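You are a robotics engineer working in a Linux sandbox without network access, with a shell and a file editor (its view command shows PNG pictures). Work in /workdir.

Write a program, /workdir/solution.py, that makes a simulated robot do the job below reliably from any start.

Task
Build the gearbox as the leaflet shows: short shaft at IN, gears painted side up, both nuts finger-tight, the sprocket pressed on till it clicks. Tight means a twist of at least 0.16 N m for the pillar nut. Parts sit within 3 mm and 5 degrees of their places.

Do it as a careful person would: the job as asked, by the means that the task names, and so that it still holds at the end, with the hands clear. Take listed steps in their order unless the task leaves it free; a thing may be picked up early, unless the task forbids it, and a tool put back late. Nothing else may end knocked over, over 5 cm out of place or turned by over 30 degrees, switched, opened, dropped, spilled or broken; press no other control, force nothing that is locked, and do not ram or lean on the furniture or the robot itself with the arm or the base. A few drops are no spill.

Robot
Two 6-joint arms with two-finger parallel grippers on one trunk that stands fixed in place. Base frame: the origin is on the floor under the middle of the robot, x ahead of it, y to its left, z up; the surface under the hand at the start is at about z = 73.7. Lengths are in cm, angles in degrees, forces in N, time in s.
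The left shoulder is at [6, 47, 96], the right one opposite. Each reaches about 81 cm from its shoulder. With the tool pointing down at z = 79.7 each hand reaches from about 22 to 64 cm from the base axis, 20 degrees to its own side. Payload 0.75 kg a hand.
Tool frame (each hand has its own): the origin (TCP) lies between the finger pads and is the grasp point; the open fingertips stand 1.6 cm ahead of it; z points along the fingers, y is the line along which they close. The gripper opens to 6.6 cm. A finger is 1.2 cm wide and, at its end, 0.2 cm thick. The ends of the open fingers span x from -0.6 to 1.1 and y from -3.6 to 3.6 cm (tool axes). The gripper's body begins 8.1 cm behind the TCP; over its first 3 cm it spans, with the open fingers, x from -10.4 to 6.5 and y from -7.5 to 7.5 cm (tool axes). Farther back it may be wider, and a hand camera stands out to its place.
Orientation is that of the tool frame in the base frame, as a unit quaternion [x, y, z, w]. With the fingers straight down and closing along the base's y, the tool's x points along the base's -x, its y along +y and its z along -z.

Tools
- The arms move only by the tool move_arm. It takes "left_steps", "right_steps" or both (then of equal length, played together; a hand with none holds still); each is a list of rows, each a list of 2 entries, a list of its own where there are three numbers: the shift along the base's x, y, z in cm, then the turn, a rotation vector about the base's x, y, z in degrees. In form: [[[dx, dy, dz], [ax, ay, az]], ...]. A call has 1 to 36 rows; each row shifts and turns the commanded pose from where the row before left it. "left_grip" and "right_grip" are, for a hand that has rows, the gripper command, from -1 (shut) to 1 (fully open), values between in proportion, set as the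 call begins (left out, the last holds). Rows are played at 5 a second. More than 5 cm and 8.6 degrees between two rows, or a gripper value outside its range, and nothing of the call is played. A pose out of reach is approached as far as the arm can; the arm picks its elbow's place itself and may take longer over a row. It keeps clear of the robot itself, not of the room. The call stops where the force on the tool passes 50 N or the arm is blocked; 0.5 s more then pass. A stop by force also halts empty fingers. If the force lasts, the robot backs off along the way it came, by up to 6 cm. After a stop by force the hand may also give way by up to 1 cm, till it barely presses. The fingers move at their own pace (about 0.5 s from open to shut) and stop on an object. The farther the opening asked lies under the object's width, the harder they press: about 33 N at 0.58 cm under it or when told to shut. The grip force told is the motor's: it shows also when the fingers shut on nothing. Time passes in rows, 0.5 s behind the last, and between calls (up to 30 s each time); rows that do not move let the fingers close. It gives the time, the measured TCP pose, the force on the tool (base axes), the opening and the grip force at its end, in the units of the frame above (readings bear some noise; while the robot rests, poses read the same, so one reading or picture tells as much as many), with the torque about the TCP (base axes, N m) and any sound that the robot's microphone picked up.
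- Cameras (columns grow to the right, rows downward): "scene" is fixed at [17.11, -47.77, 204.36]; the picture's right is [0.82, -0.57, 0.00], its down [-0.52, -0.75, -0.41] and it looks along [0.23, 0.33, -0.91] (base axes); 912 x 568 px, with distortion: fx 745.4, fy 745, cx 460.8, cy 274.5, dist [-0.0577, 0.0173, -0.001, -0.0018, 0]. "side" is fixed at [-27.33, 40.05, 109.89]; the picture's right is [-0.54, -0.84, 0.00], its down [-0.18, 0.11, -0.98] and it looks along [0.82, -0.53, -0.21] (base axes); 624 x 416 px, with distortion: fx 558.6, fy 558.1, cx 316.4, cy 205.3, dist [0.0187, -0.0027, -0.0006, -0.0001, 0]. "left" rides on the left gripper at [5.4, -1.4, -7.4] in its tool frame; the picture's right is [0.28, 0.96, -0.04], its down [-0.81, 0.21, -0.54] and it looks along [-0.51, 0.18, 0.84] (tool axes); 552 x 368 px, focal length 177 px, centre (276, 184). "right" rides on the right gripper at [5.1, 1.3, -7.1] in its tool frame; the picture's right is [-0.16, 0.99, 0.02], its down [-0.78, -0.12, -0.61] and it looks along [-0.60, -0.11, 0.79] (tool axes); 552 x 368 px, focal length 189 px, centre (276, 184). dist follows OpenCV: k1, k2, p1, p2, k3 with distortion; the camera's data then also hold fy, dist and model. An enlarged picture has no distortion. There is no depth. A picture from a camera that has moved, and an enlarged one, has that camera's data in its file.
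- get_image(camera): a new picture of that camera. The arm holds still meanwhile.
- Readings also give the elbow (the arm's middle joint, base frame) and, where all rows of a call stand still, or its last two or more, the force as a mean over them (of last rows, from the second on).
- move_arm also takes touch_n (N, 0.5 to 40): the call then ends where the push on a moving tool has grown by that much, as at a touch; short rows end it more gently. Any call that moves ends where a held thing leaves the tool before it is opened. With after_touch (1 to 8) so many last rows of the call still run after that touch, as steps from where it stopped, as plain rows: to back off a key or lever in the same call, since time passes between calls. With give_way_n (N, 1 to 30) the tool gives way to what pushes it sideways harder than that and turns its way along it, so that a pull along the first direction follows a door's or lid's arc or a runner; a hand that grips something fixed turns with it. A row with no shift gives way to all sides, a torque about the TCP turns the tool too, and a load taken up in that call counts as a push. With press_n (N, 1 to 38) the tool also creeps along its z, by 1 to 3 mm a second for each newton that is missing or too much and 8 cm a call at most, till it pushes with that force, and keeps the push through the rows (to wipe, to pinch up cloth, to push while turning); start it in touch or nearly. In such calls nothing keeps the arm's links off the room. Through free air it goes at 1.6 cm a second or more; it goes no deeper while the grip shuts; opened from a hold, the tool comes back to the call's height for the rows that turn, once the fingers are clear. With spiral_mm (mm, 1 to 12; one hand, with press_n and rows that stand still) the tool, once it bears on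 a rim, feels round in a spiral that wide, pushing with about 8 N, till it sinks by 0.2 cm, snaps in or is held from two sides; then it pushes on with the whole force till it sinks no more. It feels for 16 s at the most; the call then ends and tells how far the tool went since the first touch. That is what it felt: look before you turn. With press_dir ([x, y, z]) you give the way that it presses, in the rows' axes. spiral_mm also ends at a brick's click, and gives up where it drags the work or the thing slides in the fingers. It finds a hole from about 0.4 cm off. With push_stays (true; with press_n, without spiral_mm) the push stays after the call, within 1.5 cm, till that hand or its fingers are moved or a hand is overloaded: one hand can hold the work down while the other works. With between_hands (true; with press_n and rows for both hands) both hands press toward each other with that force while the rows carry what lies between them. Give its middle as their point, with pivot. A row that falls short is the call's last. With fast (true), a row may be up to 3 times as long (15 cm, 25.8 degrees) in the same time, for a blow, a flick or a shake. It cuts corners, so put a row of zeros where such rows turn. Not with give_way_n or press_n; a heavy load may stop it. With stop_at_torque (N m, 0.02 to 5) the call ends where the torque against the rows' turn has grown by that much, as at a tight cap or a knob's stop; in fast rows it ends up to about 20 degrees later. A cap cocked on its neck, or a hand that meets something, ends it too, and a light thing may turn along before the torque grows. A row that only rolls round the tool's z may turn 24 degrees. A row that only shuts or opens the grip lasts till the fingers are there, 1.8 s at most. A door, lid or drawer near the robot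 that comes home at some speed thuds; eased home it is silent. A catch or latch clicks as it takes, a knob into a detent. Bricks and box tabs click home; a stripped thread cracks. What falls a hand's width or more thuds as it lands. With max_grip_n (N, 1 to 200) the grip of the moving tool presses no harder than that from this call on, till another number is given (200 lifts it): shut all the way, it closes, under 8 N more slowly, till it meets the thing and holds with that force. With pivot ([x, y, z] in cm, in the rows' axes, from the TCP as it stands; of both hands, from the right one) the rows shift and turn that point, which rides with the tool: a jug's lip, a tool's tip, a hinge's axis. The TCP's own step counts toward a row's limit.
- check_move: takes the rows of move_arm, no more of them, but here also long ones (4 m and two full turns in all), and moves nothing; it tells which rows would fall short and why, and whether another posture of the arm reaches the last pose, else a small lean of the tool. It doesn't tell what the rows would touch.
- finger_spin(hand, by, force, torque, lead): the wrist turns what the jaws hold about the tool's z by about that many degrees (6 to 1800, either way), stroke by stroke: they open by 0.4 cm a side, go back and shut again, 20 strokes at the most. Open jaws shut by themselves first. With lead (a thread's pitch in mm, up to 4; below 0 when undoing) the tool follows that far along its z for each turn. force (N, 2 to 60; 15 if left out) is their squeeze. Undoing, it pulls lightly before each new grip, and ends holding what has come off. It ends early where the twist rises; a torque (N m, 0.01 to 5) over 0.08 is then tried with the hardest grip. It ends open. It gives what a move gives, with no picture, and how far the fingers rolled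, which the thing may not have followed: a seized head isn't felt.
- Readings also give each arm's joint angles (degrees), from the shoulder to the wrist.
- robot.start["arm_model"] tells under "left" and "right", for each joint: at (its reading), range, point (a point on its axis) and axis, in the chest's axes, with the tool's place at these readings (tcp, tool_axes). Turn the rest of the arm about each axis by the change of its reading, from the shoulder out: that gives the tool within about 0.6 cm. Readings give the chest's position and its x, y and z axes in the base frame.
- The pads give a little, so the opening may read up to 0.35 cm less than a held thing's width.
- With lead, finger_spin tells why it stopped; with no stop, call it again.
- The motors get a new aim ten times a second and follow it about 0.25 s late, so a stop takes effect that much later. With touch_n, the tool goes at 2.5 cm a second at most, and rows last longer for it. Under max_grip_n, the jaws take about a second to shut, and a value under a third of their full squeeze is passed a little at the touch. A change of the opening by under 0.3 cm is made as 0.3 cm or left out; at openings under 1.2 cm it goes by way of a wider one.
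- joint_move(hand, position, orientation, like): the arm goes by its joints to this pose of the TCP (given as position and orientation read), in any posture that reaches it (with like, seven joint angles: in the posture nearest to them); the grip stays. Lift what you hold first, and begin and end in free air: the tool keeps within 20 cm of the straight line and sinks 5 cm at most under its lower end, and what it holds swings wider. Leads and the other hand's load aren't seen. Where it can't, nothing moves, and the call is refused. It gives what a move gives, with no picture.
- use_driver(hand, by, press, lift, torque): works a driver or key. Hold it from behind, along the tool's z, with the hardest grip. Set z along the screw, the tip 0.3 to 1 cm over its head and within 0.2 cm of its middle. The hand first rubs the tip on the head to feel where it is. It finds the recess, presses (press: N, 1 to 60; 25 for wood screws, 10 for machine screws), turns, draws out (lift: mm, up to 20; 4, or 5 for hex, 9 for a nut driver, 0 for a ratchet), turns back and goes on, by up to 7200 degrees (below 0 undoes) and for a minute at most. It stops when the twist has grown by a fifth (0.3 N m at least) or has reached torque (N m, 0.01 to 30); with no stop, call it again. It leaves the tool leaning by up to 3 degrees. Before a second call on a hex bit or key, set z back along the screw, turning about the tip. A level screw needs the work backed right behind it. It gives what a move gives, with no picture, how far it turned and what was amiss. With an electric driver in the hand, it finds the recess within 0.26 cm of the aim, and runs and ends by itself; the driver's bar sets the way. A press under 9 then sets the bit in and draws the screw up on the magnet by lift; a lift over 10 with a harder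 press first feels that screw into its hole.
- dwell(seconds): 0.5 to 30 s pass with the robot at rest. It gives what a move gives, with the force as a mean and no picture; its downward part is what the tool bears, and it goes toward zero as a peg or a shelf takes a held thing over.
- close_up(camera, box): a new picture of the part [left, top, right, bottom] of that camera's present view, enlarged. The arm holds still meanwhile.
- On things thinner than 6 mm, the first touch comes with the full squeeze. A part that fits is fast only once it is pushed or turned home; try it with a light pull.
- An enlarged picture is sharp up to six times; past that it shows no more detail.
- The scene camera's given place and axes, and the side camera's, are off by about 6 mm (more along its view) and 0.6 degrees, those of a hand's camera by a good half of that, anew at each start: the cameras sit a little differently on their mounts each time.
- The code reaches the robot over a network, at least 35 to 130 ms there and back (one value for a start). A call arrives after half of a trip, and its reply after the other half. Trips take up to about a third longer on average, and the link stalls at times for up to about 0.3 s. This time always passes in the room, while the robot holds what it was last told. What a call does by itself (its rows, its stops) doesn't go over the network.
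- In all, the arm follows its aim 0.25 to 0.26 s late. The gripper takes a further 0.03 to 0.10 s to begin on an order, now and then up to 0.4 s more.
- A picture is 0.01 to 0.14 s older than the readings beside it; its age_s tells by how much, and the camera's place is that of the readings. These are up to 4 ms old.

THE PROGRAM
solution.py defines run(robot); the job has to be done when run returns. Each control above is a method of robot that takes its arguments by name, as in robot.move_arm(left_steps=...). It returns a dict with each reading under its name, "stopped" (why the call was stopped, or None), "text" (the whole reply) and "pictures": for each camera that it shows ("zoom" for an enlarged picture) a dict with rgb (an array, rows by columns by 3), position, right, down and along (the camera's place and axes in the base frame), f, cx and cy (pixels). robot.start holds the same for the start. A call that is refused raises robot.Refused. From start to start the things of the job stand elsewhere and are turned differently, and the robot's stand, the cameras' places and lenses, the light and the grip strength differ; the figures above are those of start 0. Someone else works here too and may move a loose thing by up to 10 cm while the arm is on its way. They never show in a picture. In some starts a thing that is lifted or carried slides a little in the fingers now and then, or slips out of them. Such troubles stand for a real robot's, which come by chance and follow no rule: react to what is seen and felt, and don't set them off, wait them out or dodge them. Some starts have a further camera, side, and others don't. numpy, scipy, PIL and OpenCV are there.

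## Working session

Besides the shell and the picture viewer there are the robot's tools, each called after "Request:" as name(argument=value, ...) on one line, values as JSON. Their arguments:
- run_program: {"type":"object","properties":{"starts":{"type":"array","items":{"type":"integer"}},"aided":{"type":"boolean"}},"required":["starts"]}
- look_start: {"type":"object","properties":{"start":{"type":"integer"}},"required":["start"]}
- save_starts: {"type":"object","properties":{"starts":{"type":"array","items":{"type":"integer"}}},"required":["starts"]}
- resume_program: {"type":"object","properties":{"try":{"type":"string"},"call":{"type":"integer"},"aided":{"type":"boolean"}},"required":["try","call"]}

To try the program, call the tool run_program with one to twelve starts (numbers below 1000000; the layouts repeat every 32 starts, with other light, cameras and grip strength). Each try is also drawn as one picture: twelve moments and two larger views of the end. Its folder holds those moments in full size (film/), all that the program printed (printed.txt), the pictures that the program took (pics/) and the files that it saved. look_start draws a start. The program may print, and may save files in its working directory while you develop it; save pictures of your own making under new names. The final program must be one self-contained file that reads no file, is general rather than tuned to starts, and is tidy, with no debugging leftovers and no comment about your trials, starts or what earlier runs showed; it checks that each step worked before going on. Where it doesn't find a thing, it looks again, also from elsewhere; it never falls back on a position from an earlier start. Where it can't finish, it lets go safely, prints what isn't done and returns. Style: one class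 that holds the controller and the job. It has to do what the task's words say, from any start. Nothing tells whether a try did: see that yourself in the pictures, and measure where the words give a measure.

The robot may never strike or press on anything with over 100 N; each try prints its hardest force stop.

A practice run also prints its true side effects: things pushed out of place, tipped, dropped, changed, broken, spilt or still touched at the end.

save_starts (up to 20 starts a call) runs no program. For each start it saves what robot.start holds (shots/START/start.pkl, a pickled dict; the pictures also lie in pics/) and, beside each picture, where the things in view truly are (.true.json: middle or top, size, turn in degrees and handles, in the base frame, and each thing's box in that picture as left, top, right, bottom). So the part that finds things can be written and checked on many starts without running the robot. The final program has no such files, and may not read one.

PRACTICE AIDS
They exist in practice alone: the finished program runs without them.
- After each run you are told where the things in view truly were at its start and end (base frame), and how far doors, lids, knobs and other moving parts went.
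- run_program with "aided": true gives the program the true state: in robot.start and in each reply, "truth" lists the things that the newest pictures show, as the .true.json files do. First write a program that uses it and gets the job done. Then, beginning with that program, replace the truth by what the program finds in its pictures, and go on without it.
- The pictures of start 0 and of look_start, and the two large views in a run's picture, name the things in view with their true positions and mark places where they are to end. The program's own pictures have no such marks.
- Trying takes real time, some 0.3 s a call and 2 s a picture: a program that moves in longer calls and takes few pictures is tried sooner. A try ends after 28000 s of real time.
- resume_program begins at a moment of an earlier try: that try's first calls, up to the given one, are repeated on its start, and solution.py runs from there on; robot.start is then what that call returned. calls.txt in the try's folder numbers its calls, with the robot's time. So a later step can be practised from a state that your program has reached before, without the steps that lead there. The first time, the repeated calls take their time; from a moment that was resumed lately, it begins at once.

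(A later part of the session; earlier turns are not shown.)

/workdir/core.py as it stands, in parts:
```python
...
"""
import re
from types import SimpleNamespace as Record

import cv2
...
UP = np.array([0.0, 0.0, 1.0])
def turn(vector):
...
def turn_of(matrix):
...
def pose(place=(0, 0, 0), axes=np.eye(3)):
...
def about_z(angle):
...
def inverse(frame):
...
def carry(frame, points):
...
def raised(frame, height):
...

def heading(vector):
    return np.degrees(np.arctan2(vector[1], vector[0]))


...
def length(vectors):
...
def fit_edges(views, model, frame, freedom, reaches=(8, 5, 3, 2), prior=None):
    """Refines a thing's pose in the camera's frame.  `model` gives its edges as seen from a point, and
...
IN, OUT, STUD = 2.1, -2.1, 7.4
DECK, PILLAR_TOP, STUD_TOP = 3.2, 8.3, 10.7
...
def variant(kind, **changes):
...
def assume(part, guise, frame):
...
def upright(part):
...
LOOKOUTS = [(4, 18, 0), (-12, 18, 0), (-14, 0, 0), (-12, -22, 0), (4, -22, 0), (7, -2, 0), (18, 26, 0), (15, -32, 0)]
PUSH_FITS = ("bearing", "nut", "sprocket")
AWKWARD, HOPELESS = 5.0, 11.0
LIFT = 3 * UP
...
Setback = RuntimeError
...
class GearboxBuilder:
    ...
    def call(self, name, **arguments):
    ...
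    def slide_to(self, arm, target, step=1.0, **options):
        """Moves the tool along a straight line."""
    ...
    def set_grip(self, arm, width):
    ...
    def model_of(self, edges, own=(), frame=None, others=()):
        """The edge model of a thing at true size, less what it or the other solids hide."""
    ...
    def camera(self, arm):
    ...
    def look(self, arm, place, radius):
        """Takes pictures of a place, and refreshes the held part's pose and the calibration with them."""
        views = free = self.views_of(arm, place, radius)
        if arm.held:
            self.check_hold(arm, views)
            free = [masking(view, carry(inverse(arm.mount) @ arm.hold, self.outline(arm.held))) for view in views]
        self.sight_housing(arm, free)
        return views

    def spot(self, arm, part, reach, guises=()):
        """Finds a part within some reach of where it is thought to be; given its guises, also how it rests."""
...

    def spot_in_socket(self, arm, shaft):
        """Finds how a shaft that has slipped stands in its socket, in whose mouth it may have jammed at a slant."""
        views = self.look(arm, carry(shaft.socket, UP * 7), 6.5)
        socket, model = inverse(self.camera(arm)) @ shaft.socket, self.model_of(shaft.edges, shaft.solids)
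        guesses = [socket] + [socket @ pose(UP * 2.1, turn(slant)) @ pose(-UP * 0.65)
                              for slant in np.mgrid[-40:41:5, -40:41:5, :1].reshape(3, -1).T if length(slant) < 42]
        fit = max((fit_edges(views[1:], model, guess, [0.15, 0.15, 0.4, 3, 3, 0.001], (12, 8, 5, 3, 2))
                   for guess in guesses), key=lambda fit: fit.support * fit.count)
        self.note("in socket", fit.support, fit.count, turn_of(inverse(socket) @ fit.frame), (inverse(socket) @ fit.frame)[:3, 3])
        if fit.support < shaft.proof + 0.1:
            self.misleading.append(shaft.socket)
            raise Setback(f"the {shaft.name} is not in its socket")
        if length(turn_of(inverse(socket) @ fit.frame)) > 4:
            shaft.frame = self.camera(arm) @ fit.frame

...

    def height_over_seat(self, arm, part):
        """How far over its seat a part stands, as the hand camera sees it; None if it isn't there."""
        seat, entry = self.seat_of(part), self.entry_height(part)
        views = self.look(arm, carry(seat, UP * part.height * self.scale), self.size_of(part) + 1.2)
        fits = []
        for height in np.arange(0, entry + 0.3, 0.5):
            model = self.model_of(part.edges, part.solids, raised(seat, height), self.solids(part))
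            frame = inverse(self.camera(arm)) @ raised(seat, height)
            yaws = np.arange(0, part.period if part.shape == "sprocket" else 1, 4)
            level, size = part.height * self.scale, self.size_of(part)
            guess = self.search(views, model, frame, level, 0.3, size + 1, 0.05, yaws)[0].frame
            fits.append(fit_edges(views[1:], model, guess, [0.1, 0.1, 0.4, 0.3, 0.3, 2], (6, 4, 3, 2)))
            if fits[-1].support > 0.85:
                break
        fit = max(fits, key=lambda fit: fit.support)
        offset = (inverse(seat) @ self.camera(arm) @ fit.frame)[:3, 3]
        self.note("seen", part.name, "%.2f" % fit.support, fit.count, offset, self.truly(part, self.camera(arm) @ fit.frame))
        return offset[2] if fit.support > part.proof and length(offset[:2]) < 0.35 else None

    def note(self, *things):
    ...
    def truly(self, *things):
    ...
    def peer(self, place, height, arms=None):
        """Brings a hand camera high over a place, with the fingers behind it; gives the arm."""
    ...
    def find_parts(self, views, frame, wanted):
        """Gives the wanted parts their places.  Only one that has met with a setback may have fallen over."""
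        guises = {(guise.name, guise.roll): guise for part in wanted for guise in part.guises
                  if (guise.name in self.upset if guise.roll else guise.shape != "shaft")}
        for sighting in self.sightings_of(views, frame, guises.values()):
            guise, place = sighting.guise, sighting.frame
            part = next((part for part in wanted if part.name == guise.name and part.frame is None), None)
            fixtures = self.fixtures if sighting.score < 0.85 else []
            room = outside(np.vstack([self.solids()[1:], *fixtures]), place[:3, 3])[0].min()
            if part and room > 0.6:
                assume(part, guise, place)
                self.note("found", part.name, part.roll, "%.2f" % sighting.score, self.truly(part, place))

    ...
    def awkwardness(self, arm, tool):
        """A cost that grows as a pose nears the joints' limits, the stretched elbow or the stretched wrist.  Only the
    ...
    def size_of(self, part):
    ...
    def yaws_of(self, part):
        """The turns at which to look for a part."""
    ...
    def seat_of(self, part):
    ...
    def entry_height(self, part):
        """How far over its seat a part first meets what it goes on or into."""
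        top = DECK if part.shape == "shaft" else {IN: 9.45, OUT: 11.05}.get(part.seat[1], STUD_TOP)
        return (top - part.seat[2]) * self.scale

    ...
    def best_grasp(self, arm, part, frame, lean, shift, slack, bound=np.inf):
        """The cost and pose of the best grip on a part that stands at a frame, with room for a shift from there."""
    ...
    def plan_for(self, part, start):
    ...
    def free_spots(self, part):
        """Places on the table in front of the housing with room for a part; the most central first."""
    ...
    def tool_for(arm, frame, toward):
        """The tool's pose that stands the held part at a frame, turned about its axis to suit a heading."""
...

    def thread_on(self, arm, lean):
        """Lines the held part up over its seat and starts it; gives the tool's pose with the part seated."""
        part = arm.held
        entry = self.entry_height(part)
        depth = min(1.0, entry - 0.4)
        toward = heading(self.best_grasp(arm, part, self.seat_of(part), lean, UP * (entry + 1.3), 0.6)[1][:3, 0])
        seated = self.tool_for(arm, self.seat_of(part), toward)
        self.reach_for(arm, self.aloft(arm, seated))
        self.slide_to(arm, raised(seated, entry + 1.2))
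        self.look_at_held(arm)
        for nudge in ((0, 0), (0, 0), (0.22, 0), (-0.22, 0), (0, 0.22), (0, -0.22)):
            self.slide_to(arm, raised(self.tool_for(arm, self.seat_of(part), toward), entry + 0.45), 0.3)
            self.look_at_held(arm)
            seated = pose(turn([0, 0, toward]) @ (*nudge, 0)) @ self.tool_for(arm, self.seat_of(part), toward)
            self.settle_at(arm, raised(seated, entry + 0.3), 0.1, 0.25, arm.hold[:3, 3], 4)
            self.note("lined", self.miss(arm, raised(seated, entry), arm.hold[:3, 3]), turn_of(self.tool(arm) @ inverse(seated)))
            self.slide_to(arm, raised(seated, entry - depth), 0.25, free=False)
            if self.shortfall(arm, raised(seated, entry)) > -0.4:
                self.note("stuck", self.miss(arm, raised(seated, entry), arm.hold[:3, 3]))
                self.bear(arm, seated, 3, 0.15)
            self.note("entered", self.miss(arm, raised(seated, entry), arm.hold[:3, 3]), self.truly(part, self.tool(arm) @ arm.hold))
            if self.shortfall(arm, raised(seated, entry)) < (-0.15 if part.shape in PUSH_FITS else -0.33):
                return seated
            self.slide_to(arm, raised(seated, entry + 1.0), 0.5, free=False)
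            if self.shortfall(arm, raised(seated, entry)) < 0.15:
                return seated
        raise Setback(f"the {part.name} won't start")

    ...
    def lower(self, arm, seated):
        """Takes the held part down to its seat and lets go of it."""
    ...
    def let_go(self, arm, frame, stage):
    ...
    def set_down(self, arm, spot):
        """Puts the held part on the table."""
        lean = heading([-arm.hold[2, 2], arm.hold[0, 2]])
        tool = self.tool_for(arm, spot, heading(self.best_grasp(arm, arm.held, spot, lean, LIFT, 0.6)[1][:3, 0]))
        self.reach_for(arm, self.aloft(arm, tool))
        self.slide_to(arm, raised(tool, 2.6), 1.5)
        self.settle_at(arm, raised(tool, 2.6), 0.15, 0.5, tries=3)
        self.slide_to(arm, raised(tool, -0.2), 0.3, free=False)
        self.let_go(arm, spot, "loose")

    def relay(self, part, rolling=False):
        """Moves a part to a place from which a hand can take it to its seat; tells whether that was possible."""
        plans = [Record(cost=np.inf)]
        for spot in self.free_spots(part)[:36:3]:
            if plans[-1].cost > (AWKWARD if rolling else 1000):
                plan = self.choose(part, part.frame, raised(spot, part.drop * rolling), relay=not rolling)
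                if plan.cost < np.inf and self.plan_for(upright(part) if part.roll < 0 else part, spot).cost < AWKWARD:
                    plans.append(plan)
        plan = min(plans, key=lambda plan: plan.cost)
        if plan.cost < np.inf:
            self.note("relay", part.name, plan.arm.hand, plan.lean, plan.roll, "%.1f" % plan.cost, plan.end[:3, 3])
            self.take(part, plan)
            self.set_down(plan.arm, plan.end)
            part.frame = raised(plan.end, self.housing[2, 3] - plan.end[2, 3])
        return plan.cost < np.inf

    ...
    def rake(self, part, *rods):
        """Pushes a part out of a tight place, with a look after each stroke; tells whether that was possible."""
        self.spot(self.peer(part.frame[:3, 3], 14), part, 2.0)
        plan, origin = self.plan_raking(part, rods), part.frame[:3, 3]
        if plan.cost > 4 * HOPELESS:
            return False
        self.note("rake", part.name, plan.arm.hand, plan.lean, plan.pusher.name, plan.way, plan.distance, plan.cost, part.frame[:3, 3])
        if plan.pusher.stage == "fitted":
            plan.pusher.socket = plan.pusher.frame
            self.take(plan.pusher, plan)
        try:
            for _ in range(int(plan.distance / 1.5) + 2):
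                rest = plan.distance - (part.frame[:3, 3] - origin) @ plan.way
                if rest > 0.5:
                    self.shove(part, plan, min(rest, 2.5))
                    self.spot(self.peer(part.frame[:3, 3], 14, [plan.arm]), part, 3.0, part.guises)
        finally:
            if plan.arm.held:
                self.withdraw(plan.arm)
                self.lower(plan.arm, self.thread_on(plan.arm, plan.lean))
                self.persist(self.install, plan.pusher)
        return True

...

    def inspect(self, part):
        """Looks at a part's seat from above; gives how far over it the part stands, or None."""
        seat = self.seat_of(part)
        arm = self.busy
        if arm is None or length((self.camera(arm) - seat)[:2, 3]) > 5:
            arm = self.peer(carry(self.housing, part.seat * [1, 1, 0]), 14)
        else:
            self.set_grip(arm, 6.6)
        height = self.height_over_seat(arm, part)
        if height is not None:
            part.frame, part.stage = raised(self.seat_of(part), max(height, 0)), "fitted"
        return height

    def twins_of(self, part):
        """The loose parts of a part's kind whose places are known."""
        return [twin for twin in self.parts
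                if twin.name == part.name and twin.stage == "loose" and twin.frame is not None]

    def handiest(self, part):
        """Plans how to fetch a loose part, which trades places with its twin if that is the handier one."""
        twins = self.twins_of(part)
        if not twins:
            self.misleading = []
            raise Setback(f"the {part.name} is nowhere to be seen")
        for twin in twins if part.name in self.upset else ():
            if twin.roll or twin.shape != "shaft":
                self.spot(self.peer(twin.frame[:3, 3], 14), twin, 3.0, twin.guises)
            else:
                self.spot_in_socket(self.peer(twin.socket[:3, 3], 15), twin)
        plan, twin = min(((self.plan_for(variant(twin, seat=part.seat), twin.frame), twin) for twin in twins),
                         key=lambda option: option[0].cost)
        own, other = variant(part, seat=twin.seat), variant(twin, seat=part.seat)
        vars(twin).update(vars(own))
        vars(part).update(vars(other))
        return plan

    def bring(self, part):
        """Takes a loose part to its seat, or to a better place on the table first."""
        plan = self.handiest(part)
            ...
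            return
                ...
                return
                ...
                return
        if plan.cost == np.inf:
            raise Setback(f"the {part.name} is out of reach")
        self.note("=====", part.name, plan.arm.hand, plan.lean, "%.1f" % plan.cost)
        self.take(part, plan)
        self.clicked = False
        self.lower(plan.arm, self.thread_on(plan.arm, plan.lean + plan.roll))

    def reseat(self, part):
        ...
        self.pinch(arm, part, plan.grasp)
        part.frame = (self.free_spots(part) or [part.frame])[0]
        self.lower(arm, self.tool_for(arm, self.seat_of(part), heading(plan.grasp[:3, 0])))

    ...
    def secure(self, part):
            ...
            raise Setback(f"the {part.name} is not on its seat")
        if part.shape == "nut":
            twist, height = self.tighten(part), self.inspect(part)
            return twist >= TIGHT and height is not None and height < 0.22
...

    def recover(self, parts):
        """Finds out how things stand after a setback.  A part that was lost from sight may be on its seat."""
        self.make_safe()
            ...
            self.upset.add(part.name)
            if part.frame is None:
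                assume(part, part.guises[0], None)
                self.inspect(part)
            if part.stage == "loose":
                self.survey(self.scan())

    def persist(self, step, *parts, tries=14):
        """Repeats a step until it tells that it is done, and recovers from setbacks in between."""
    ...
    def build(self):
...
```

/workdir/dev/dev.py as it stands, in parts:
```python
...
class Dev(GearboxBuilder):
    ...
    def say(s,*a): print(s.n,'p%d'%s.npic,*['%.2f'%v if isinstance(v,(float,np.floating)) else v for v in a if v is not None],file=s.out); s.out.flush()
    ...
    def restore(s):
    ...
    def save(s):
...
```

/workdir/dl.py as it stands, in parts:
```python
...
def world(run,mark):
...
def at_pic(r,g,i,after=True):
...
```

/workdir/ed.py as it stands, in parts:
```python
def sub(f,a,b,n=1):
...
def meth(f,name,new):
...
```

View /workdir/tmp/a.png

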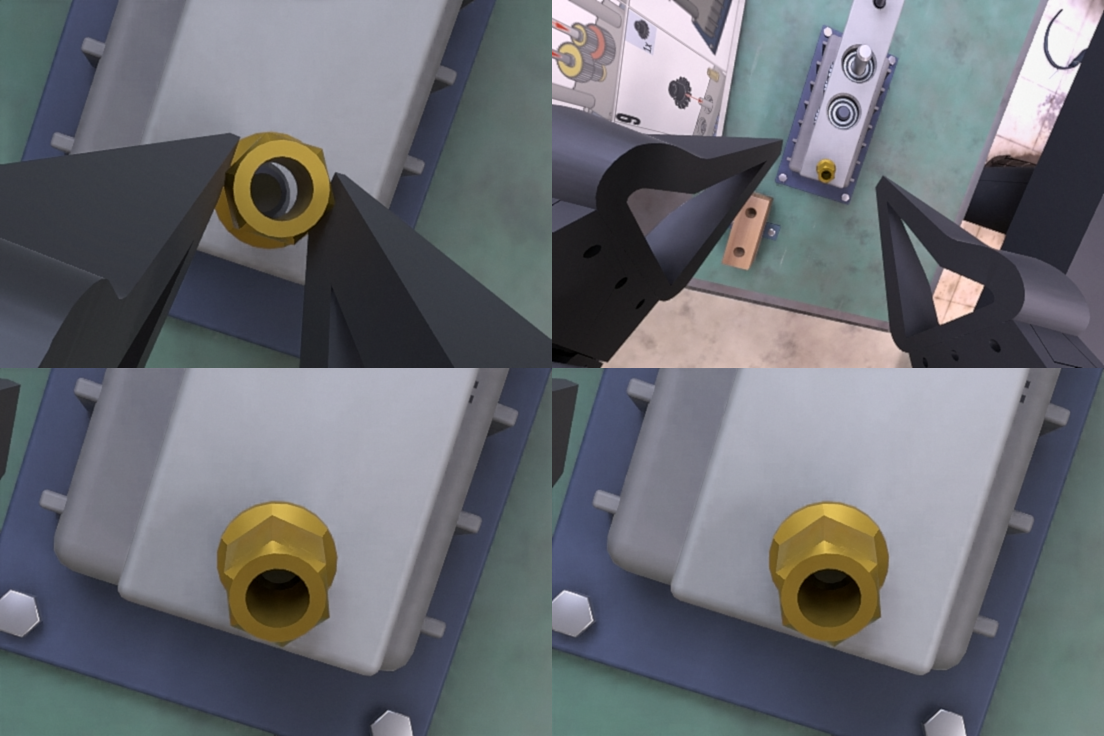

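```bash
cd /workdir; cat > t58.py <<'E'
import glob,re,sys,numpy as np
np.set_printoptions(precision=2,suppress=True,linewidth=200)
R={}
for f in sorted(sum([glob.glob(f'runs/{p}*/out.txt') for p in sys.argv[2:]],[])):
    name=None; rec=None
    for l in open(f):
        w=l.split(); v=lambda k=0:np.array(re.findall(r'\[([^\]]*)\]',l)[k].split(),float)
        if len(w)<3: continue
        if w[2]=='=====': name=w[-4]; hand=w[-3]+w[-2]
        if w[2]=='gripped': op=w[3]
        if w[2]=='lined': rec=dict(f=f[5:-8],n=w[0],hand=hand,op=op,lined=v(),stuck=None,push=[]); R.setdefault(name,[]).append(rec)
        if w[2]=='stuck': rec['stuck']=v()
        if w[2]=='entered' and 'TRUE' in l: rec['ent']=v(); rec['tilt']=int(w[-1][1:])
        if w[2]=='push' and rec and 'TRUE' in l: rec['push'].append((int(w[3]),int(w[-1][1:])))
for k,v in R.items():
    v=[r for r in v if 'tilt' in r]; print(k,len(v),'stuck',sum(r['stuck'] is not None for r in v),'tilts',np.bincount([min(r['tilt'],12) for r in v]))
for r in R[sys.argv[1]]:
    if 'tilt' in r and (r['tilt']>2 or r['ent'][2]>-.15): print(*r.values())
v=[r for r in R[sys.argv[1]] if 'tilt' in r and r['stuck'] is not None]
for k in('lined','stuck','ent'): print(k,np.percentile([np.hypot(*r[k][:2]) for r in v],[10,50,90,100]),np.percentile([r[k][2] for r in v],[0,10,50,90,100]))
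print(np.bincount([len(r['push']) for r in v]))
E
python3 t58.py nut 024 026 027 028 03 040
```

```text
shaft 121 stuck 37 tilts [63 43  8  1  0  3  2  1]
gear 258 stuck 1 tilts [216  38   2   2]
bearing 83 stuck 66 tilts [45 37  0  0  0  0  0  0  0  0  0  0  1]
plate 40 stuck 9 tilts [ 5 24  0  4  5  1  1]
nut 108 stuck 79 tilts [98  9  0  0  0  0  0  0  0  0  0  0  1]
sprocket 46 stuck 17 tilts [23  8  6  3  4  0  0  0  2]
024_start8 805 right30 1.18 [-0.08  0.01  0.26] [ 0.02 -0.03 -0.1 ] [] [ 0.01 -0.04 -0.09] 0
024_start8 821 right30 1.18 [-0.02  0.04  0.26] [0.05 0.14 0.08] [] [0.06 0.04 0.09] 0
028_start35 745 left30 1.23 [-0.07 -0.04  0.19] [ 0.01 -0.28  0.02] [] [-0.03 -0.07  0.02] 0
028_start41 900 right-46 1.31 [ 0.07 -0.01  0.23] [0.25 0.3  0.15] [] [0.22 0.25 0.16] 0
028_start41 908 right-46 1.31 [-0.05 -0.01  0.25] [ 0.05 -0.02 -0.12] [] [ 0.05 -0.03 -0.12] 0
028_start41 916 right-46 1.31 [ 0.03 -0.01  0.26] [0.18 0.19 0.05] [] [0.09 0.06 0.09] 0
040_start74 495 left30 1.38 [-0.03 -0.    0.42] [ 0.09 -0.2  -0.21] [] [ 0.   -0.21 -0.56] 20
040_start74 722 left30 1.38 [ 0.09 -0.25  0.92] [ 0.27 -0.47  0.81] [] [0.12 0.02 0.77] 1
040_start74 732 left30 1.38 [ 0.29 -0.21  0.92] [ 0.35 -0.25  0.9 ] [] [0.1  0.14 0.9 ] 1
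040_start74 742 left30 1.38 [ 0.37 -0.01  0.9 ] [ 0.51 -0.27  0.91] [] [0.07 0.03 0.89] 1
040_start74 752 left30 1.38 [ 0.01 -0.39  0.96] [ 0.   -0.39  0.96] [] [-0.25  0.25  0.92] 1
040_start74 762 left30 1.38 [ 0.21 -0.16  0.9 ] [ 0.37 -0.33  0.9 ] [] [0.19 0.25 0.84] 0
040_start74 772 left30 1.38 [0.38 0.09 0.92] [ 0.53 -0.16  0.88] [] [-0.1   0.11  0.87] 1
040_start74 832 left30 1.20 [ 0.17 -0.24  1.  ] [ 0.39 -0.42  0.76] [] [0.11 0.06 0.71] 0
040_start74 842 left30 1.20 [ 0.25 -0.14  0.84] [ 0.39 -0.38  0.81] [] [0.1  0.06 0.82] 0
040_start74 852 left30 1.20 [ 0.27 -0.03  0.9 ] [ 0.31 -0.12  0.91] [] [-0.15  0.18  0.88] 0
040_start74 862 left30 1.20 [-0.1  -0.29  0.88] [ 0.06 -0.43  0.88] [] [-0.14  0.11  0.91] 1
040_start74 872 left30 1.20 [ 0.18 -0.09  0.89] [ 0.31 -0.19  0.89] [] [0.06 0.22 0.87] 0
040_start74 882 left30 1.20 [0.47 0.24 0.88] [0.5  0.11 0.9 ] [] [-0.27  0.11  0.89] 0
040_start74 1164 left30 1.38 [ 0.1  -0.17  0.88] [ 0.39 -0.42  0.73] [] [0.11 0.07 0.73] 0
040_start74 1174 left30 1.38 [ 0.14 -0.13  0.84] [ 0.33 -0.36  0.84] [] [0.08 0.05 0.84] 0
040_start74 1184 left30 1.38 [ 0.32 -0.05  0.87] [ 0.41 -0.17  0.89] [] [-0.01  0.16  0.86] 0
040_start74 1194 left30 1.38 [-0.03 -0.28  0.86] [ 0.06 -0.34  0.85] [] [-0.16  0.15  0.86] 0
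040_start74 1204 left30 1.38 [ 0.2  -0.17  0.88] [ 0.25 -0.24  0.88] [] [-0.06  0.12  0.83] 0
040_start74 1214 left30 1.38 [0.37 0.12 0.88] [ 0.39 -0.04  0.89] [] [-0.15  0.11  0.87] 1
040_start74 1301 right35 1.38 [0.14 0.14 0.92] [0.3  0.31 0.89] [] [-0.06 -0.19  0.84] 0
040_start74 1311 right35 1.38 [0.11 0.16 0.93] [0.31 0.41 0.85] [] [ 0.12 -0.02  0.82] 0
040_start74 1321 right35 1.38 [0.17 0.07 0.92] [0.32 0.3  0.88] [] [-0.01 -0.11  0.86] 0
040_start74 1331 right35 1.38 [0.08 0.21 0.93] [0.14 0.31 0.93] [] [-0.1  -0.13  0.93] 1
040_start74 1341 right35 1.38 [ 0.27 -0.02  0.96] [0.35 0.11 0.94] [] [-0.01 -0.11  0.93] 0
040_start74 1351 right35 1.38 [-0.09  0.28  0.95] [0.01 0.54 0.93] [] [-0.16 -0.02  0.93] 0
lined [0.03 0.08 0.3  0.53] [0.03 0.19 0.41 0.92 1.  ]
stuck [0.03 0.19 0.51 0.58] [-0.4  -0.33 -0.02  0.9   0.96]
ent [0.02 0.08 0.2  0.35] [-0.56 -0.43 -0.23  0.88  0.93]
[47  2  1  5 24]
```

```bash
cd /workdir && python3 - <<'E'
from ed import *
meth('45','spot_in_socket','''
    def find_jammed(self, arm, part, seat):
        """The pose of a part at a seat or socket, in whose mouth it may have jammed at a slant; else None."""
        entry, height = self.entry_height(part), part.height * self.scale
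        views = self.look(arm, carry(seat, UP * (entry + height / 2)), self.size_of(part) + height / 2 + 1.4)
        seat, model = inverse(self.camera(arm)) @ seat, self.model_of(part.edges, part.solids)
        guesses = [seat] + [seat @ pose(UP * entry, turn(slant)) @ pose(-UP * min(0.7, height / 4))
                            for slant in np.mgrid[-40:41:5, -40:41:5, :1].reshape(3, -1).T if length(slant) < 42]
        fit = max((fit_edges(views[1:], model, guess, [0.15, 0.15, 0.4, 3, 3, 3], (12, 8, 5, 3, 2))
                   for guess in guesses), key=merit)
        self.note("jammed", part.name, fit.support, fit.count, turn_of(inverse(seat) @ fit.frame), (inverse(seat) @ fit.frame)[:3, 3])
        return self.camera(arm) @ fit.frame if fit.support > part.proof + 0.1 else None

    def spot_in_socket(self, arm, shaft):
        frame = self.find_jammed(arm, shaft, shaft.socket)
        if frame is None:
            self.misleading.append(shaft.socket)
            raise Setback(f"the {shaft.name} is not in its socket")
        shaft.frame = frame if slanted(frame) else shaft.socket
''')
sub('20','def heading(','''def slanted(frame):
    return frame[2, 2] < np.cos(np.radians(4))


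def heading(''')
E
python3 build.py full; cat > t59.py <<'E'
import dl,core,cv2,numpy as np,pickle,glob,sys,time,re
from core import *
if sys.argv[1]=='0':
    r,g=dl.world('runs/040_start74','p11')
    for i in (223,225):
        arm=dl.at_pic(r,g,i,False); t=time.time(); g.find_jammed(arm,g.parts[11],g.seat_of(g.parts[11])); print(time.time()-t)
for d in sorted(glob.glob('runs/040_*'))[int(sys.argv[1]):8:2]:
    r,g=dl.world(d,'p0'); k=-1; seen={}
    for l in open(d+'/out.txt'):
        w=l.split()
        if len(w)>3 and w[2]=='MARK' and re.fullmatch(r'p\d+',w[3]): k=int(w[3][1:])
        if len(w)>3 and w[2]=='seen': seen[k]=int(w[1][1:])-2
    o=[]
    g.note=lambda *a: a[0]=='jammed' and o.append('%s %.2f/%d'%(a[1][:9],a[2],a[3]))
    for k,j in ((0,2),(2,4),(5,7),(6,8),(7,9),(9,10),(10,11),(10,12),(10,13),(0,1)):
        arm=dl.at_pic(r,g,seen[k],False); g.find_jammed(arm,g.parts[j],g.seat_of(g.parts[j]))
    print(d,o)
E
python3 t59.py 0 & python3 t59.py 1; wait
```

```text
runs/040_start64 ['small red 0.46/108', 'large yel 0.21/108', 'large blu 0.19/108', 'bearing 0.27/132', 'bearing 0.15/132', 'plate 0.30/61', 'nut 0.36/95', 'nut 0.41/96', 'sprocket 0.33/118', 'long shaf 0.30/66']
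runs/040_start66 ['small red 0.39/108', 'large yel 0.26/108', 'large blu 0.16/108', 'bearing 0.28/132', 'bearing 0.16/132', 'plate 0.20/74', 'nut 0.39/96', 'nut 0.36/96', 'sprocket 0.33/115', 'long shaf 0.50/14']
runs/040_start69 ['small red 0.40/108', 'large yel 0.28/108', 'large blu 0.20/104', 'bearing 0.28/132', 'bearing 0.15/132', 'plate 0.36/50', 'nut 0.40/95', 'nut 0.37/83', 'sprocket 0.33/118', 'long shaf 0.22/89']
runs/040_start71 ['small red 0.39/108', 'large yel 0.19/108', 'large blu 0.24/94', 'bearing 0.33/132', 'bearing 0.17/132', 'plate 0.35/48', 'nut 0.45/95', 'nut 0.38/96', 'sprocket 0.31/118', 'long shaf 0.24/95']
housing left 0.86 242 [ 0.03  0.01 -0.04] [-0.05 -0.21 -0.05]
learn 1.1 [48.21  0.79 74.1 ] 0.9993
jammed nut 0.6 95 [-21.82  -3.55  -1.02] [ 0.07 -0.    0.94]
1.5530641078948975
housing left 0.78 266 [-0.02 -0.01 -0.02] [ 0.14 -0.68 -0.02]
learn 4.6 [48.21  0.79 74.1 ] 0.9993
jammed nut 0.6631578947368421 95 [-22.1   -2.66  -0.27] [ 0.04 -0.01  0.92]
1.6475064754486084
runs/040_start24 ['small red 0.38/108', 'large yel 0.27/108', 'large blu 0.19/108', 'bearing 0.27/132', 'bearing 0.18/132', 'plate 0.38/55', 'nut 0.41/95', 'nut 0.36/96', 'sprocket 0.31/118', 'long shaf 0.22/125']
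runs/040_start65 ['small red 0.42/108', 'large yel 0.20/108', 'large blu 0.20/108', 'bearing 0.28/132', 'bearing 0.18/132', 'plate 0.70/46', 'nut 0.32/88', 'nut 0.42/96', 'sprocket 0.31/118', 'long shaf 0.28/50']
runs/040_start67 ['small red 0.42/108', 'large yel 0.27/108', 'large blu 0.13/101', 'bearing 0.25/132', 'bearing 0.16/132', 'plate 0.30/53', 'nut 0.32/96', 'nut 0.41/96', 'sprocket 0.34/118', 'long shaf 0.50/12']
runs/040_start70 ['small red 0.45/108', 'large yel 0.27/108', 'large blu 0.24/102', 'bearing 0.30/132', 'bearing 0.14/132', 'plate 0.32/47', 'nut 0.42/96', 'nut 0.37/95', 'sprocket 0.35/118', 'long shaf 0.21/91']
```

```bash
cd /workdir && python3 - <<'E'
from ed import *
sub('45','if fit.support > part.proof + 0.1 else None','if fit.support > part.proof + 0.07 and fit.count > 60 else None')
meth('70','inspect','''
    def inspect(self, part):
        """Looks at a part's seat from above; gives how far over it the part stands, or None if it isn't there."""
        seat = self.seat_of(part)
        arm = self.busy
        if arm is None or length((self.camera(arm) - seat)[:2, 3]) > 5:
            arm = self.peer(carry(self.housing, part.seat * [1, 1, 0]), 14)
        else:
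            self.set_grip(arm, 6.6)
        for find in (self.find_seated, self.find_jammed):
            frame = find(arm, part, self.seat_of(part))
            if frame is not None:
                assume(part, part.guises[0], frame)
                part.stage = "fitted"
                return (frame - self.seat_of(part))[2, 3]
        return None
''')
sub('70','find(arm, part, self.seat_of(part))','find(arm, upright(part), self.seat_of(part))')
sub('45','''    def height_over_seat(self, arm, part):
        """How far over its seat a part stands, as the hand camera sees it; None if it isn't there."""
        seat, entry = self.seat_of(part), self.entry_height(part)
''','''    def find_seated(self, arm, part, seat):
        """The pose of a part that stands straight on its seat or part way there; else None."""
''')
sub('45','np.arange(0, entry + 0.3, 0.5)','np.arange(0, self.entry_height(part) + 0.3, 0.5)')
sub('45','return offset[2] if fit.support','return raised(seat, max(offset[2], 0)) if fit.support')
sub('50','''        top = DECK if part.shape == "shaft" else {IN: 9.45, OUT: 11.05}.get(part.seat[1], STUD_TOP)
        return (top - part.seat[2]) * self.scale''','''        top = {IN: 9.45, OUT: 11.05}.get(part.seat[1], STUD_TOP)
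        return (2.2 if part.shape == "shaft" else top - part.seat[2]) * self.scale''')
sub('70','''        if plan.cost == np.inf:
            raise Setback(f"the {part.name} is out of reach")
        self.note("=====''','''        self.deliver(part, plan)

    def deliver(self, part, plan):
        if plan.cost == np.inf:
            raise Setback(f"the {part.name} is out of reach")
        self.note("=====''')
sub('70','self.lower(plan.arm, self.thread_on(plan.arm, plan.lean + plan.roll))','self.lower(plan.arm, self.thread_on(plan.arm, part))')
sub('60','self.lower(plan.arm, self.thread_on(plan.arm, plan.lean))','self.lower(plan.arm, self.thread_on(plan.arm, plan.pusher))')
sub('70','''        part.frame = (self.free_spots(part) or [part.frame])[0]
''','')
sub('70','''        if part.shape == "nut":
            twist''','''        if slanted(part.frame):
            self.deliver(part, self.plan_for(part, part.frame))
            return False
        if part.shape == "nut":
            twist''')
sub('70','''        if arm.held:
            self.set_down(arm, arm.held.frame)''','''        if arm.held:
            self.put_back(arm)''')
sub('70','''            if part.frame is None:
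                assume(part, part.guises[0], None)
                self.inspect(part)
            if part.stage == "loose":
                self.survey''','''            if part.stage == "loose" and (not self.is_due(part) or self.inspect(part) is None):
                self.survey''')
sub('70','''    def recover(''','''    def is_due(self, part):
        return part is next(each for each in self.parts if each.stage == "loose")

    def recover(''')
sub('70','A part that was lost from sight may be on its seat.','A part that seems lost may be on its seat after all.')
sub('60','''    def thread_on(self, arm, lean):
        """Lines the held part up over its seat and starts it; gives the tool's pose with the part seated."""
        part = arm.held
        entry = self.entry_height(part)
        depth = min(1.0, entry - 0.4)
        toward = heading(self.best_grasp(arm, part, self.seat_of(part), lean, UP * (entry + 1.3), 0.6)[1][:3, 0])
''','''    def heading_for(self, arm, frame, shift):
        """The heading that best suits the tool for standing the held part at a frame."""
        lean = heading([-arm.hold[2, 2], arm.hold[0, 2]])
        return heading(self.best_grasp(arm, arm.held, frame, lean, shift, 0.6)[1][:3, 0])

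    def thread_on(self, arm, part):
        """Lines the held part up over its seat and starts it; gives the tool's pose with the part seated."""
        entry = self.entry_height(part)
        depth = min(1.0, entry - 0.4)
        toward = self.heading_for(arm, self.seat_of(part), UP * (entry + 1.3))
''')
sub('60','''for nudge in ((0, 0), (0, 0), (0.22, 0), (-0.22, 0), (0, 0.22), (0, -0.22)):''','''for nudge in NUDGES if part.shape == "shaft" else NUDGES[:6]:''')
sub('40','''PUSH_FITS =''','''NUDGES = [(0, 0), (0, 0), (0.22, 0), (-0.22, 0), (0, 0.22), (0, -0.22), (0.5, 0), (-0.5, 0), (0, 0.45), (0, -0.45)]
PUSH_FITS =''')
sub('60','''        lean = heading([-arm.hold[2, 2], arm.hold[0, 2]])
        tool = self.tool_for(arm, spot, heading(self.best_grasp(arm, arm.held, spot, lean, LIFT, 0.6)[1][:3, 0]))
''','''        tool = self.tool_for(arm, spot, self.heading_for(arm, spot, LIFT))
''')
sub('60','''    def relay(''','''    def put_back(self, arm):
        """Returns the held part to where it lay, a shaft to its socket; failing that, to a free place on the table."""
        part = arm.held
        if part.socket is not None and not part.roll:
            with suppress(Setback):
                seat = carry(inverse(self.housing), part.socket[:3, 3]) / self.scale
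                self.slide_to(arm, self.thread_on(arm, variant(part, seat=seat)), 0.3, free=False)
                return self.let_go(arm, part.socket, "loose")
        on_table = part.frame[2, 3] < self.housing[2, 3] + 1.5 and part.shape != "shaft"
        return self.set_down(arm, part.frame if on_table else (self.free_spots(part) or [part.frame])[0])

    def relay(''')
sub('10','import re\n','import re\nfrom contextlib import suppress\n')
E
grep -n "height_over_seat" src/* dev/*; cat dev/full.py dev/cock1.py dev/topple.py
```

```text
def run(robot):
    x=Dev(robot)
    try:
        if 'SNAP' in globals():
            x.restore(); x.prepare=lambda:True; x.bring_forward=lambda *p:True; x.novelty=lambda *a:0.7; first=FIRST; inst=x.install
            x.install=lambda p: inst(p) if [q is p for q in x.parts].index(True)>=first else True
        x.build(); x.call('get_image',camera='scene')
    except Exception: traceback.print_exc()
    x.save()
def run(robot):
    x=Dev(robot)
    try:
        x.restore(); x.lose_track(); x.busy=x.arms[0]; a,b=x.parts[:2]; a.frame,a.stage=x.seat_of(a),'fitted'; b.frame=None; b.stage='loose'; x.arms[0].held=None
        x.novelty=lambda *a:0.7
        x.recover([b]); x.persist(x.install,b,tries=5)
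    except Exception: traceback.print_exc()
    x.save()
def run(robot):
    x=Dev(robot); inst=x.install; k=int(abs(x.state['right_position'][0]*100))%2
    T={11:(-90,.4),12:(-125,5.5),13:(-115,3.6),2+k:(-115,3.6),4+k:(-115,3.6),8:(-90,1.1)}|({0:(-90,-5.6)} if k else {1:(-60,0)})
    def install(p):
        i=[q is p for q in x.parts].index(True)
        if i in T and p.frame is not None:
            roll,drop=T[i]
            try:
                p.roll,p.leans=roll,(44,38); plan=None
                for s in ([] if i<2 else [p.frame])+x.free_spots(variant(x.parts[3],guises=None) if i<2 else p)[:48:6]:
                    plan=x.choose(p,p.frame,raised(s,drop),3.0)
                    if plan.cost<8: break
                if plan and plan.cost<8:
                    x.take(p,plan); x.set_down(plan.arm,plan.end); x.call('get_image',camera='scene'); x.say('SETBACK toppled',x.truly(p,s)); p.frame=None
            except Setback as e:
                x.say('SETBACK in topple',e); x.make_safe()
            assume(p,p.guises[0],p.frame)
        inst(p)
    x.install=install
    try:
        x.build(); x.call('get_image',camera='scene')
    except Exception: traceback.print_exc()
    x.save()
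```

```bash
cd /workdir && python3 - <<'E'
from ed import *
sub('45','''        guesses = [seat] + [seat @ pose(UP * entry, turn(slant)) @ pose(-UP * min(0.7, height / 4))
                            for slant in np.mgrid[-40:41:5, -40:41:5, :1].reshape(3, -1).T if length(slant) < 42]
''','''        guesses = [seat] + [seat @ pose(UP * entry, turn(slant)) @ pose(-UP * min(0.7, height / 4)) @ about_z(yaw)
                            for slant in np.mgrid[-40:41:5, -40:41:5, :1].reshape(3, -1).T if length(slant) < 42
                            for yaw in (self.yaws_of(part)[::2] if part.period < 180 else [0])]
''')
sub('47','if (guise.name in self.upset if guise.roll else guise.shape != "shaft")}','if guise.name in self.upset or not guise.roll and guise.shape != "shaft"}')
sub('70','''            if twin.roll or twin.shape != "shaft":
                self.spot(self.peer(twin.frame[:3, 3], 14), twin, 3.0, twin.guises)
            else:
                self.spot_in_socket(self.peer(twin.socket[:3, 3], 15), twin)
''','''            if twin.frame is twin.socket:
                self.spot_in_socket(self.peer(twin.socket[:3, 3], 15), twin)
            else:
                self.spot(self.peer(twin.frame[:3, 3], 14), twin, 3.0, twin.guises)
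''')
E
cat t51.py; python3 t51.py 2>&1 | tail -50 | cut -c1-200
```

```text
import glob,pickle,re,numpy as np
np.set_printoptions(precision=1,suppress=True)
NM={'bearing':'ball bearing','plate':'bearing plate','nut':'pillar nut','sprocket':'chain sprocket'}
for d in sorted(glob.glob('runs/0[2-9]*')):
    try: L=open(d+'/out.txt').read().split('\n'); st,log=pickle.load(open(d+'/log.pkl','rb'))
    except: continue
    name=None
    for l in L:
        m=re.search(r'(=====|relay) (.*) (left|right)',l)
        if m: name=m.group(2)
        if 'REPLY' in l and 'left the tool' in l:
            n=int(l.split()[0]); h='left' if 'left hand' in l else 'right'; i=[k for k,e in enumerate(log) if e.get('n')==n][0]
            P=np.array(log[i]['state'][h+'_position']); nm=NM.get(name,name)
            j=max(k for k in range(i) if log[k].get('args',{}).get(h+'_grip')==-1); G=np.array(log[j]['state'][h+'_position'])
            T=[t for e in log[i+1:i+25] for t in e.get('truth') or [] if t['name']==nm]
            t=min(T[::-1],key=lambda t:round(np.linalg.norm(t['centre'][:2]-P[:2])/3)) if T else None
            print(d[5:],name,'moved',P-G,'->',t and (t['centre']-np.r_[P[:2],G[2]],t['tilt']))
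022_start5 small red gear moved [ 0.1 -0.   2.6] -> (array([-0.6,  0.8, -1.3]), 0)
023_start12 nut moved [-10.4  13.9  13.4] -> (array([-0.1, -1.2,  8.5]), 0)
023_start14 plate moved [-0.2  0.1  7.8] -> (array([-0.7, -0.3, -1.5]), 0)
023_start2 bearing moved [17. 11.  7.] -> (array([-1.2,  1.9,  5.7]), 1)
023_start9 large red gear moved [-0.3 -0.2  2.8] -> (array([-0.8,  0.8, -1.1]), 0)
023_start9 small yellow gear moved [-0.2 -0.  11.1] -> (array([ 3.2,  1.6, -1.3]), 180)
024_start14 large yellow gear moved [0.1 0.4 8.6] -> (array([ 0.5, -0.6, -0.8]), 0)
024_start2 small red gear moved [ 0.  -0.   9.6] -> (array([-3.6, -2.6, -1.3]), 0)
024_start4 nut moved [ 0.9 -0.6  0. ] -> (array([-0.8,  0. , -1.9]), 0)
024_start6 nut moved [-1.8  1.5  0.4] -> (array([ 1.7, -0.8, -0.8]), 0)
024_start6 nut moved [-1.6  1.4  0.5] -> (array([ 1.6, -0.9, -0.7]), 0)
024_start6 nut moved [-1.7  1.3  0.4] -> (array([ 1.6, -0.6, -0.8]), 0)
024_start6 nut moved [-1.7  1.6  0.5] -> (array([ 1.6, -0.9, -0.6]), 0)
024_start6 nut moved [-1.8  1.4  0.6] -> (array([ 1.7, -0.7, -0.9]), 0)
026_start17 large red gear moved [-0.   0.1 10.1] -> (array([-1.2, -0.2, -1. ]), 0)
029_start34 small yellow gear moved [-0.3  0.3 12.2] -> (array([ 0. , -1.6, -1.3]), 0)
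029_start38 long shaft moved [-0.  0.  3.] -> (array([ 0.1, -1.1, -4.2]), 0)
029_start38 long shaft moved [-0.1 -0.   3.1] -> (array([ 0.1, -1. , -4.2]), 0)
029_start38 sprocket moved [-0.3 -0.3  8.7] -> (array([ 0.2,  0.7, -1.2]), 0)
029_start39 large blue gear moved [-0.1 -0.   8.1] -> (array([ 1.5,  0.3, -0.8]), 0)
029_start40 large red gear moved [ 3.2  2.  14.9] -> None
029_start43 large yellow gear moved [-0.   0.   7.9] -> (array([-0.8, -0.7, -1.3]), 0)
032_start29 long shaft moved [-0.  -0.1  2.8] -> (array([ 0.2,  1.3, -4.3]), 0)
035_start14 long shaft moved [-0.4  0.2  8.4] -> (array([ 3.9, -7.7, -9.4]), 93)
038_start14 bearing moved [-0.3  0.2 10.8] -> (array([-1.8, -2.2, -1.7]), 0)
038_start29 small yellow gear moved [ 0.  -0.1  2.4] -> (array([-1. ,  0.2, -1.4]), 0)
038_start30 small blue gear moved [-0.1  0.   8.9] -> (array([-0.8, -0.8, -1.3]), 0)
038_start4 nut moved [ 0.9 -0.7  0.1] -> (array([-0.6,  0.1, -1.6]), 0)
038_start61 large blue gear moved [ 4.  -2.  13.3] -> (array([-31.4,  19.2, -60.4]), 180)
040_start64 nut moved [-1.4  1.2 -0.2] -> (array([ 1.3, -0.4, -1.3]), 0)
040_start66 small red gear moved [-0.   0.   9.5] -> (array([-0.4,  2.1, -1.4]), 0)
040_start67 small blue gear moved [0.1 0.  3. ] -> (array([-1.2, -1.4, -1.8]), 0)
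040_start70 plate moved [ 0.1  0.1 13. ] -> (array([ 0.9,  0.5, -1.1]), 0)
040_start74 small blue gear moved [-0.4  0.3 11.9] -> (array([-2.1, -0.1, -1.7]), 0)
```

```bash
cd /workdir && cat > dev/cock2.py <<'E'
def run(robot):
    x=Dev(robot)
    try:
        x.restore(); x.novelty=lambda *a:0.7; b=x.parts[FIRST]
        x.recover([b]); x.persist(x.install,b,tries=5)
    except Exception: traceback.print_exc()
    x.save()
E
python3 build.py cock2 040_start74 safe503 11
```

```text
resume /workdir/runs/040_start74 call 503
```

Request:
resume_program(try="040_start74", call=503, aided=true)

```text
start 74: the program ran to its end; ended at 944 s after 101 calls; force stops 0; side effects: none; picture: runs/041_start74/film.png
truly, at the start (base frame, cm): short shaft middle [54.5, 22.9, 78.9], turned -89.0 degrees; long shaft middle [54.7, 17.3, 79.7], turned -89.0 degrees; small red gear middle [37.8, 4.1, 75.0], turned 8.0 degrees; large red gear middle [47.0, -23.3, 75.0], turned -142.0 degrees; large yellow gear middle [47.4, -13.2, 75.0], turned -22.0 degrees; small yellow gear middle [56.4, 11.3, 75.0], turned -5.0 degrees; small blue gear middle [43.3, 24.4, 75.0], turned 42.0 degrees; large blue gear middle [39.4, -10.0, 75.0], turned -132.0 degrees; ball bearing middle [56.9, -9.5, 75.0], turned -3.0 degrees; ball bearing middle [42.6, 17.9, 75.0], turned 72.0 degrees; bearing plate middle [31.1, 5.3, 74.9], turned -105.0 degrees; pillar nut middle [37.0, 24.6, 75.0], turned 59.0 degrees; pillar nut middle [58.4, -20.1, 75.0], turned -178.0 degrees; chain sprocket middle [29.6, -32.1, 75.1], turned -38.0 degrees; oil pipe middle [34.1, -38.5, 77.4], turned -89.0 degrees; tappet bucket middle [40.7, -35.7, 75.6], turned -37.0 degrees
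truly, at the end (base frame, cm): short shaft middle [48.0, 3.5, 79.5], turned -98.0 degrees; long shaft middle [48.1, -0.7, 80.3], turned -91.0 degrees; small red gear middle [48.0, 3.5, 78.5], turned 13.0 degrees; large red gear middle [48.2, -0.7, 78.5], turned -169.0 degrees; large yellow gear middle [48.0, 3.5, 79.9], turned -77.0 degrees; small yellow gear middle [48.1, -0.7, 79.9], turned -33.0 degrees; small blue gear middle [48.0, 3.5, 81.3], turned 69.0 degrees; large blue gear middle [48.1, -0.6, 81.3], turned 174.0 degrees; ball bearing middle [48.1, -0.7, 82.8], turned 23.0 degrees; ball bearing middle [48.0, 3.5, 82.7], turned 101.0 degrees; bearing plate middle [48.1, 1.4, 83.2], turned -88.0 degrees; pillar nut middle [47.9, 8.8, 84.5], turned -18.0 degrees; pillar nut middle [58.4, -20.1, 75.0], turned -178.0 degrees; chain sprocket middle [29.6, -32.1, 75.1], turned -38.0 degrees; gearbox leaflet middle [73.1, -7.0, 86.7], turned -83.0 degrees; oil pipe middle [34.1, -38.5, 77.4], turned -89.0 degrees
```

```bash
cd /workdir; grep -v "travel\|learn\|housing\|swung" runs/041_start74/out.txt | cut -c1-150
```

```text
506 p3 MARK safe506 t=732
510 p5 seen nut 0.21 99 [-0.05  0.33  0.65] TRUE [-0.2  0.5  0.4] y148 t22
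512 p7 jammed nut 0.66 95 [-22.5   -2.88  -0.23] [ 0.05 -0.01  0.9 ]
512 p7 MARK p11 t=734
515 p9 seen nut 0.19 98 [-0.11  0.32  0.31] TRUE [-0.1  0.5  0.7] y148 t22
517 p11 jammed nut 0.65 95 [-22.5   -2.89  -0.23] [ 0.04 -0.01  0.91]
517 p11 ===== nut left 30 1.6
520 p13 spot nut 0 0.74 0.79 96 [48.15  8.17 84.37] [-0.02 -0.01 -0.12]
520 p13 refine 0.55 30 [0.  0.  0.7] 1.20
523 p15 spot nut 0 0.76 0.69 97 [48.15  8.17 84.38] [0.01 0.   0.01]
525 p15 at grasp [ 0.02 -0.04 -0.01] [-0.12  0.01 -0.16 -0.15 -0.01 -0.1 ]
526 p15 gripped 1.38 1.50
529 p17 hold 0.48 0.50 130 [ 0.13 -0.01 -0.02] [ 0.01 -0.01  0.01] [-0.02 -1.65 -0.01] TRUE [-0.3  0.6  0.1] y148 t20
534 p19 hold 0.69 0.70 131 [-0.    0.   -0.01] [ 0.   -0.01  0.  ] [-0.03 -1.75 -0.01] TRUE [-0.3  0.6  0.1] y151 t3
537 p21 hold 0.75 0.74 131 [-0.    0.    0.01] [ 0.   -0.01  0.  ] [-0.03 -1.64 -0.02] TRUE [-0.3  0.6  0.2] y151 t3
537 p21 lined [-0.01 -0.09  0.46] [ 0.12  0.09 -0.19]
538 p21 entered [ 0.05 -0.05 -0.42] TRUE [-0.3  0.7  0.1] y-176 t0
538 p21 down [ 0.05 -0.05  0.78]
543 p23 seen nut 0.91 96 [0.03 0.03 0.66] TRUE [-0.3  0.6  0.3] y-176 t0
543 p23 MARK t11 t=762
543 p23 strokes left 0 300 0.66
549 p25 stroke 0.66 [ 0.06  0.01 -0.08] 1.37 TRUE [-0.2  0.6  0.9] y-175 t0
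557 p25 stroke 0.56 [ 0.04  0.06 -0.11] 1.36 TRUE [-0.2  0.6  0.8] y-111 t0
565 p25 stroke 0.45 [ 0.07  0.   -0.19] 1.21 TRUE [-0.2  0.6  0.7] y-29 t0
573 p25 stroke 0.35 [ 0.07 -0.02 -0.06] 1.21 TRUE [-0.2  0.6  0.6] y31 t0
580 p25 stroke 0.25 [ 0.03  0.06 -0.2 ] 1.21 TRUE [-0.2  0.6  0.5] y91 t0
588 p25 stroke 0.14 [ 0.02  0.09 -0.13] 1.21 TRUE [-0.2  0.6  0.4] y151 t0
597 p25 stroke 0.04 [ 0.03  0.04 -0.13] 1.21 TRUE [-0.2  0.6  0.3] y-149 t0
598 p25 REPLY stopped in row 33 (left hand): the torque grew by the amount asked; the commanded pose is now the measured one []
601 p25 TWIST 0.25
604 p27 seen nut 0.81 95 [ 0.06 -0.    0.02] TRUE [-0.3  0.6  0.2] y-18 t0
604 p27 MARK end t=944
604 p27 wall 217.37 cpu 7.42 {'get_image': 5, 'close_up': 4, 'move_arm': 201}
```

```bash
cd /workdir && cat > dev/jam.py <<'E'
def run(robot):
    x=Dev(robot); rng=np.random.default_rng(int(abs(x.state['right_position'][0]*100))); k=rng.integers(2)
    J={k,rng.integers(2,8),8+k,12-k,13}; B={1-k,rng.integers(2,11)}; lower,thread=x.lower,x.thread_on
    idx=lambda p:[q is p for q in x.parts].index(True)
    def low(arm,seated):
        p=arm.held; i=idx(p)
        if i not in J: return lower(arm,seated)
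        J.discard(i); e=x.entry_height(p); piv=carry(x.seat_of(p),UP*e); T=raised(seated,e-(0.55 if i<2 else 0.3))
        for ang in (-18,18):
            G=pose(piv,turn(ang*T[:3,1]))@pose(-piv)@T
            if x.awkwardness(arm,G)<9: break
        x.slide_to(arm,T,0.3,free=False); x.slide_to(arm,G,0.3,free=False); x.let_go(arm,x.seat_of(p),'fitted'); x.call('get_image',camera=arm.hand); x.say('SETBACK injected jam',x.truly(p,x.seat_of(p)))
    def thr(arm,p):
        i=idx(arm.held); r=thread(arm,p)
        if i in B: B.discard(i); raise Setback('injected')
        return r
    x.lower,x.thread_on=low,thr
    try:
        x.build(); x.call('get_image',camera='scene')
    except Exception: traceback.print_exc()
    x.save()
E
python3 build.py jam
```

```text
(no output)
```

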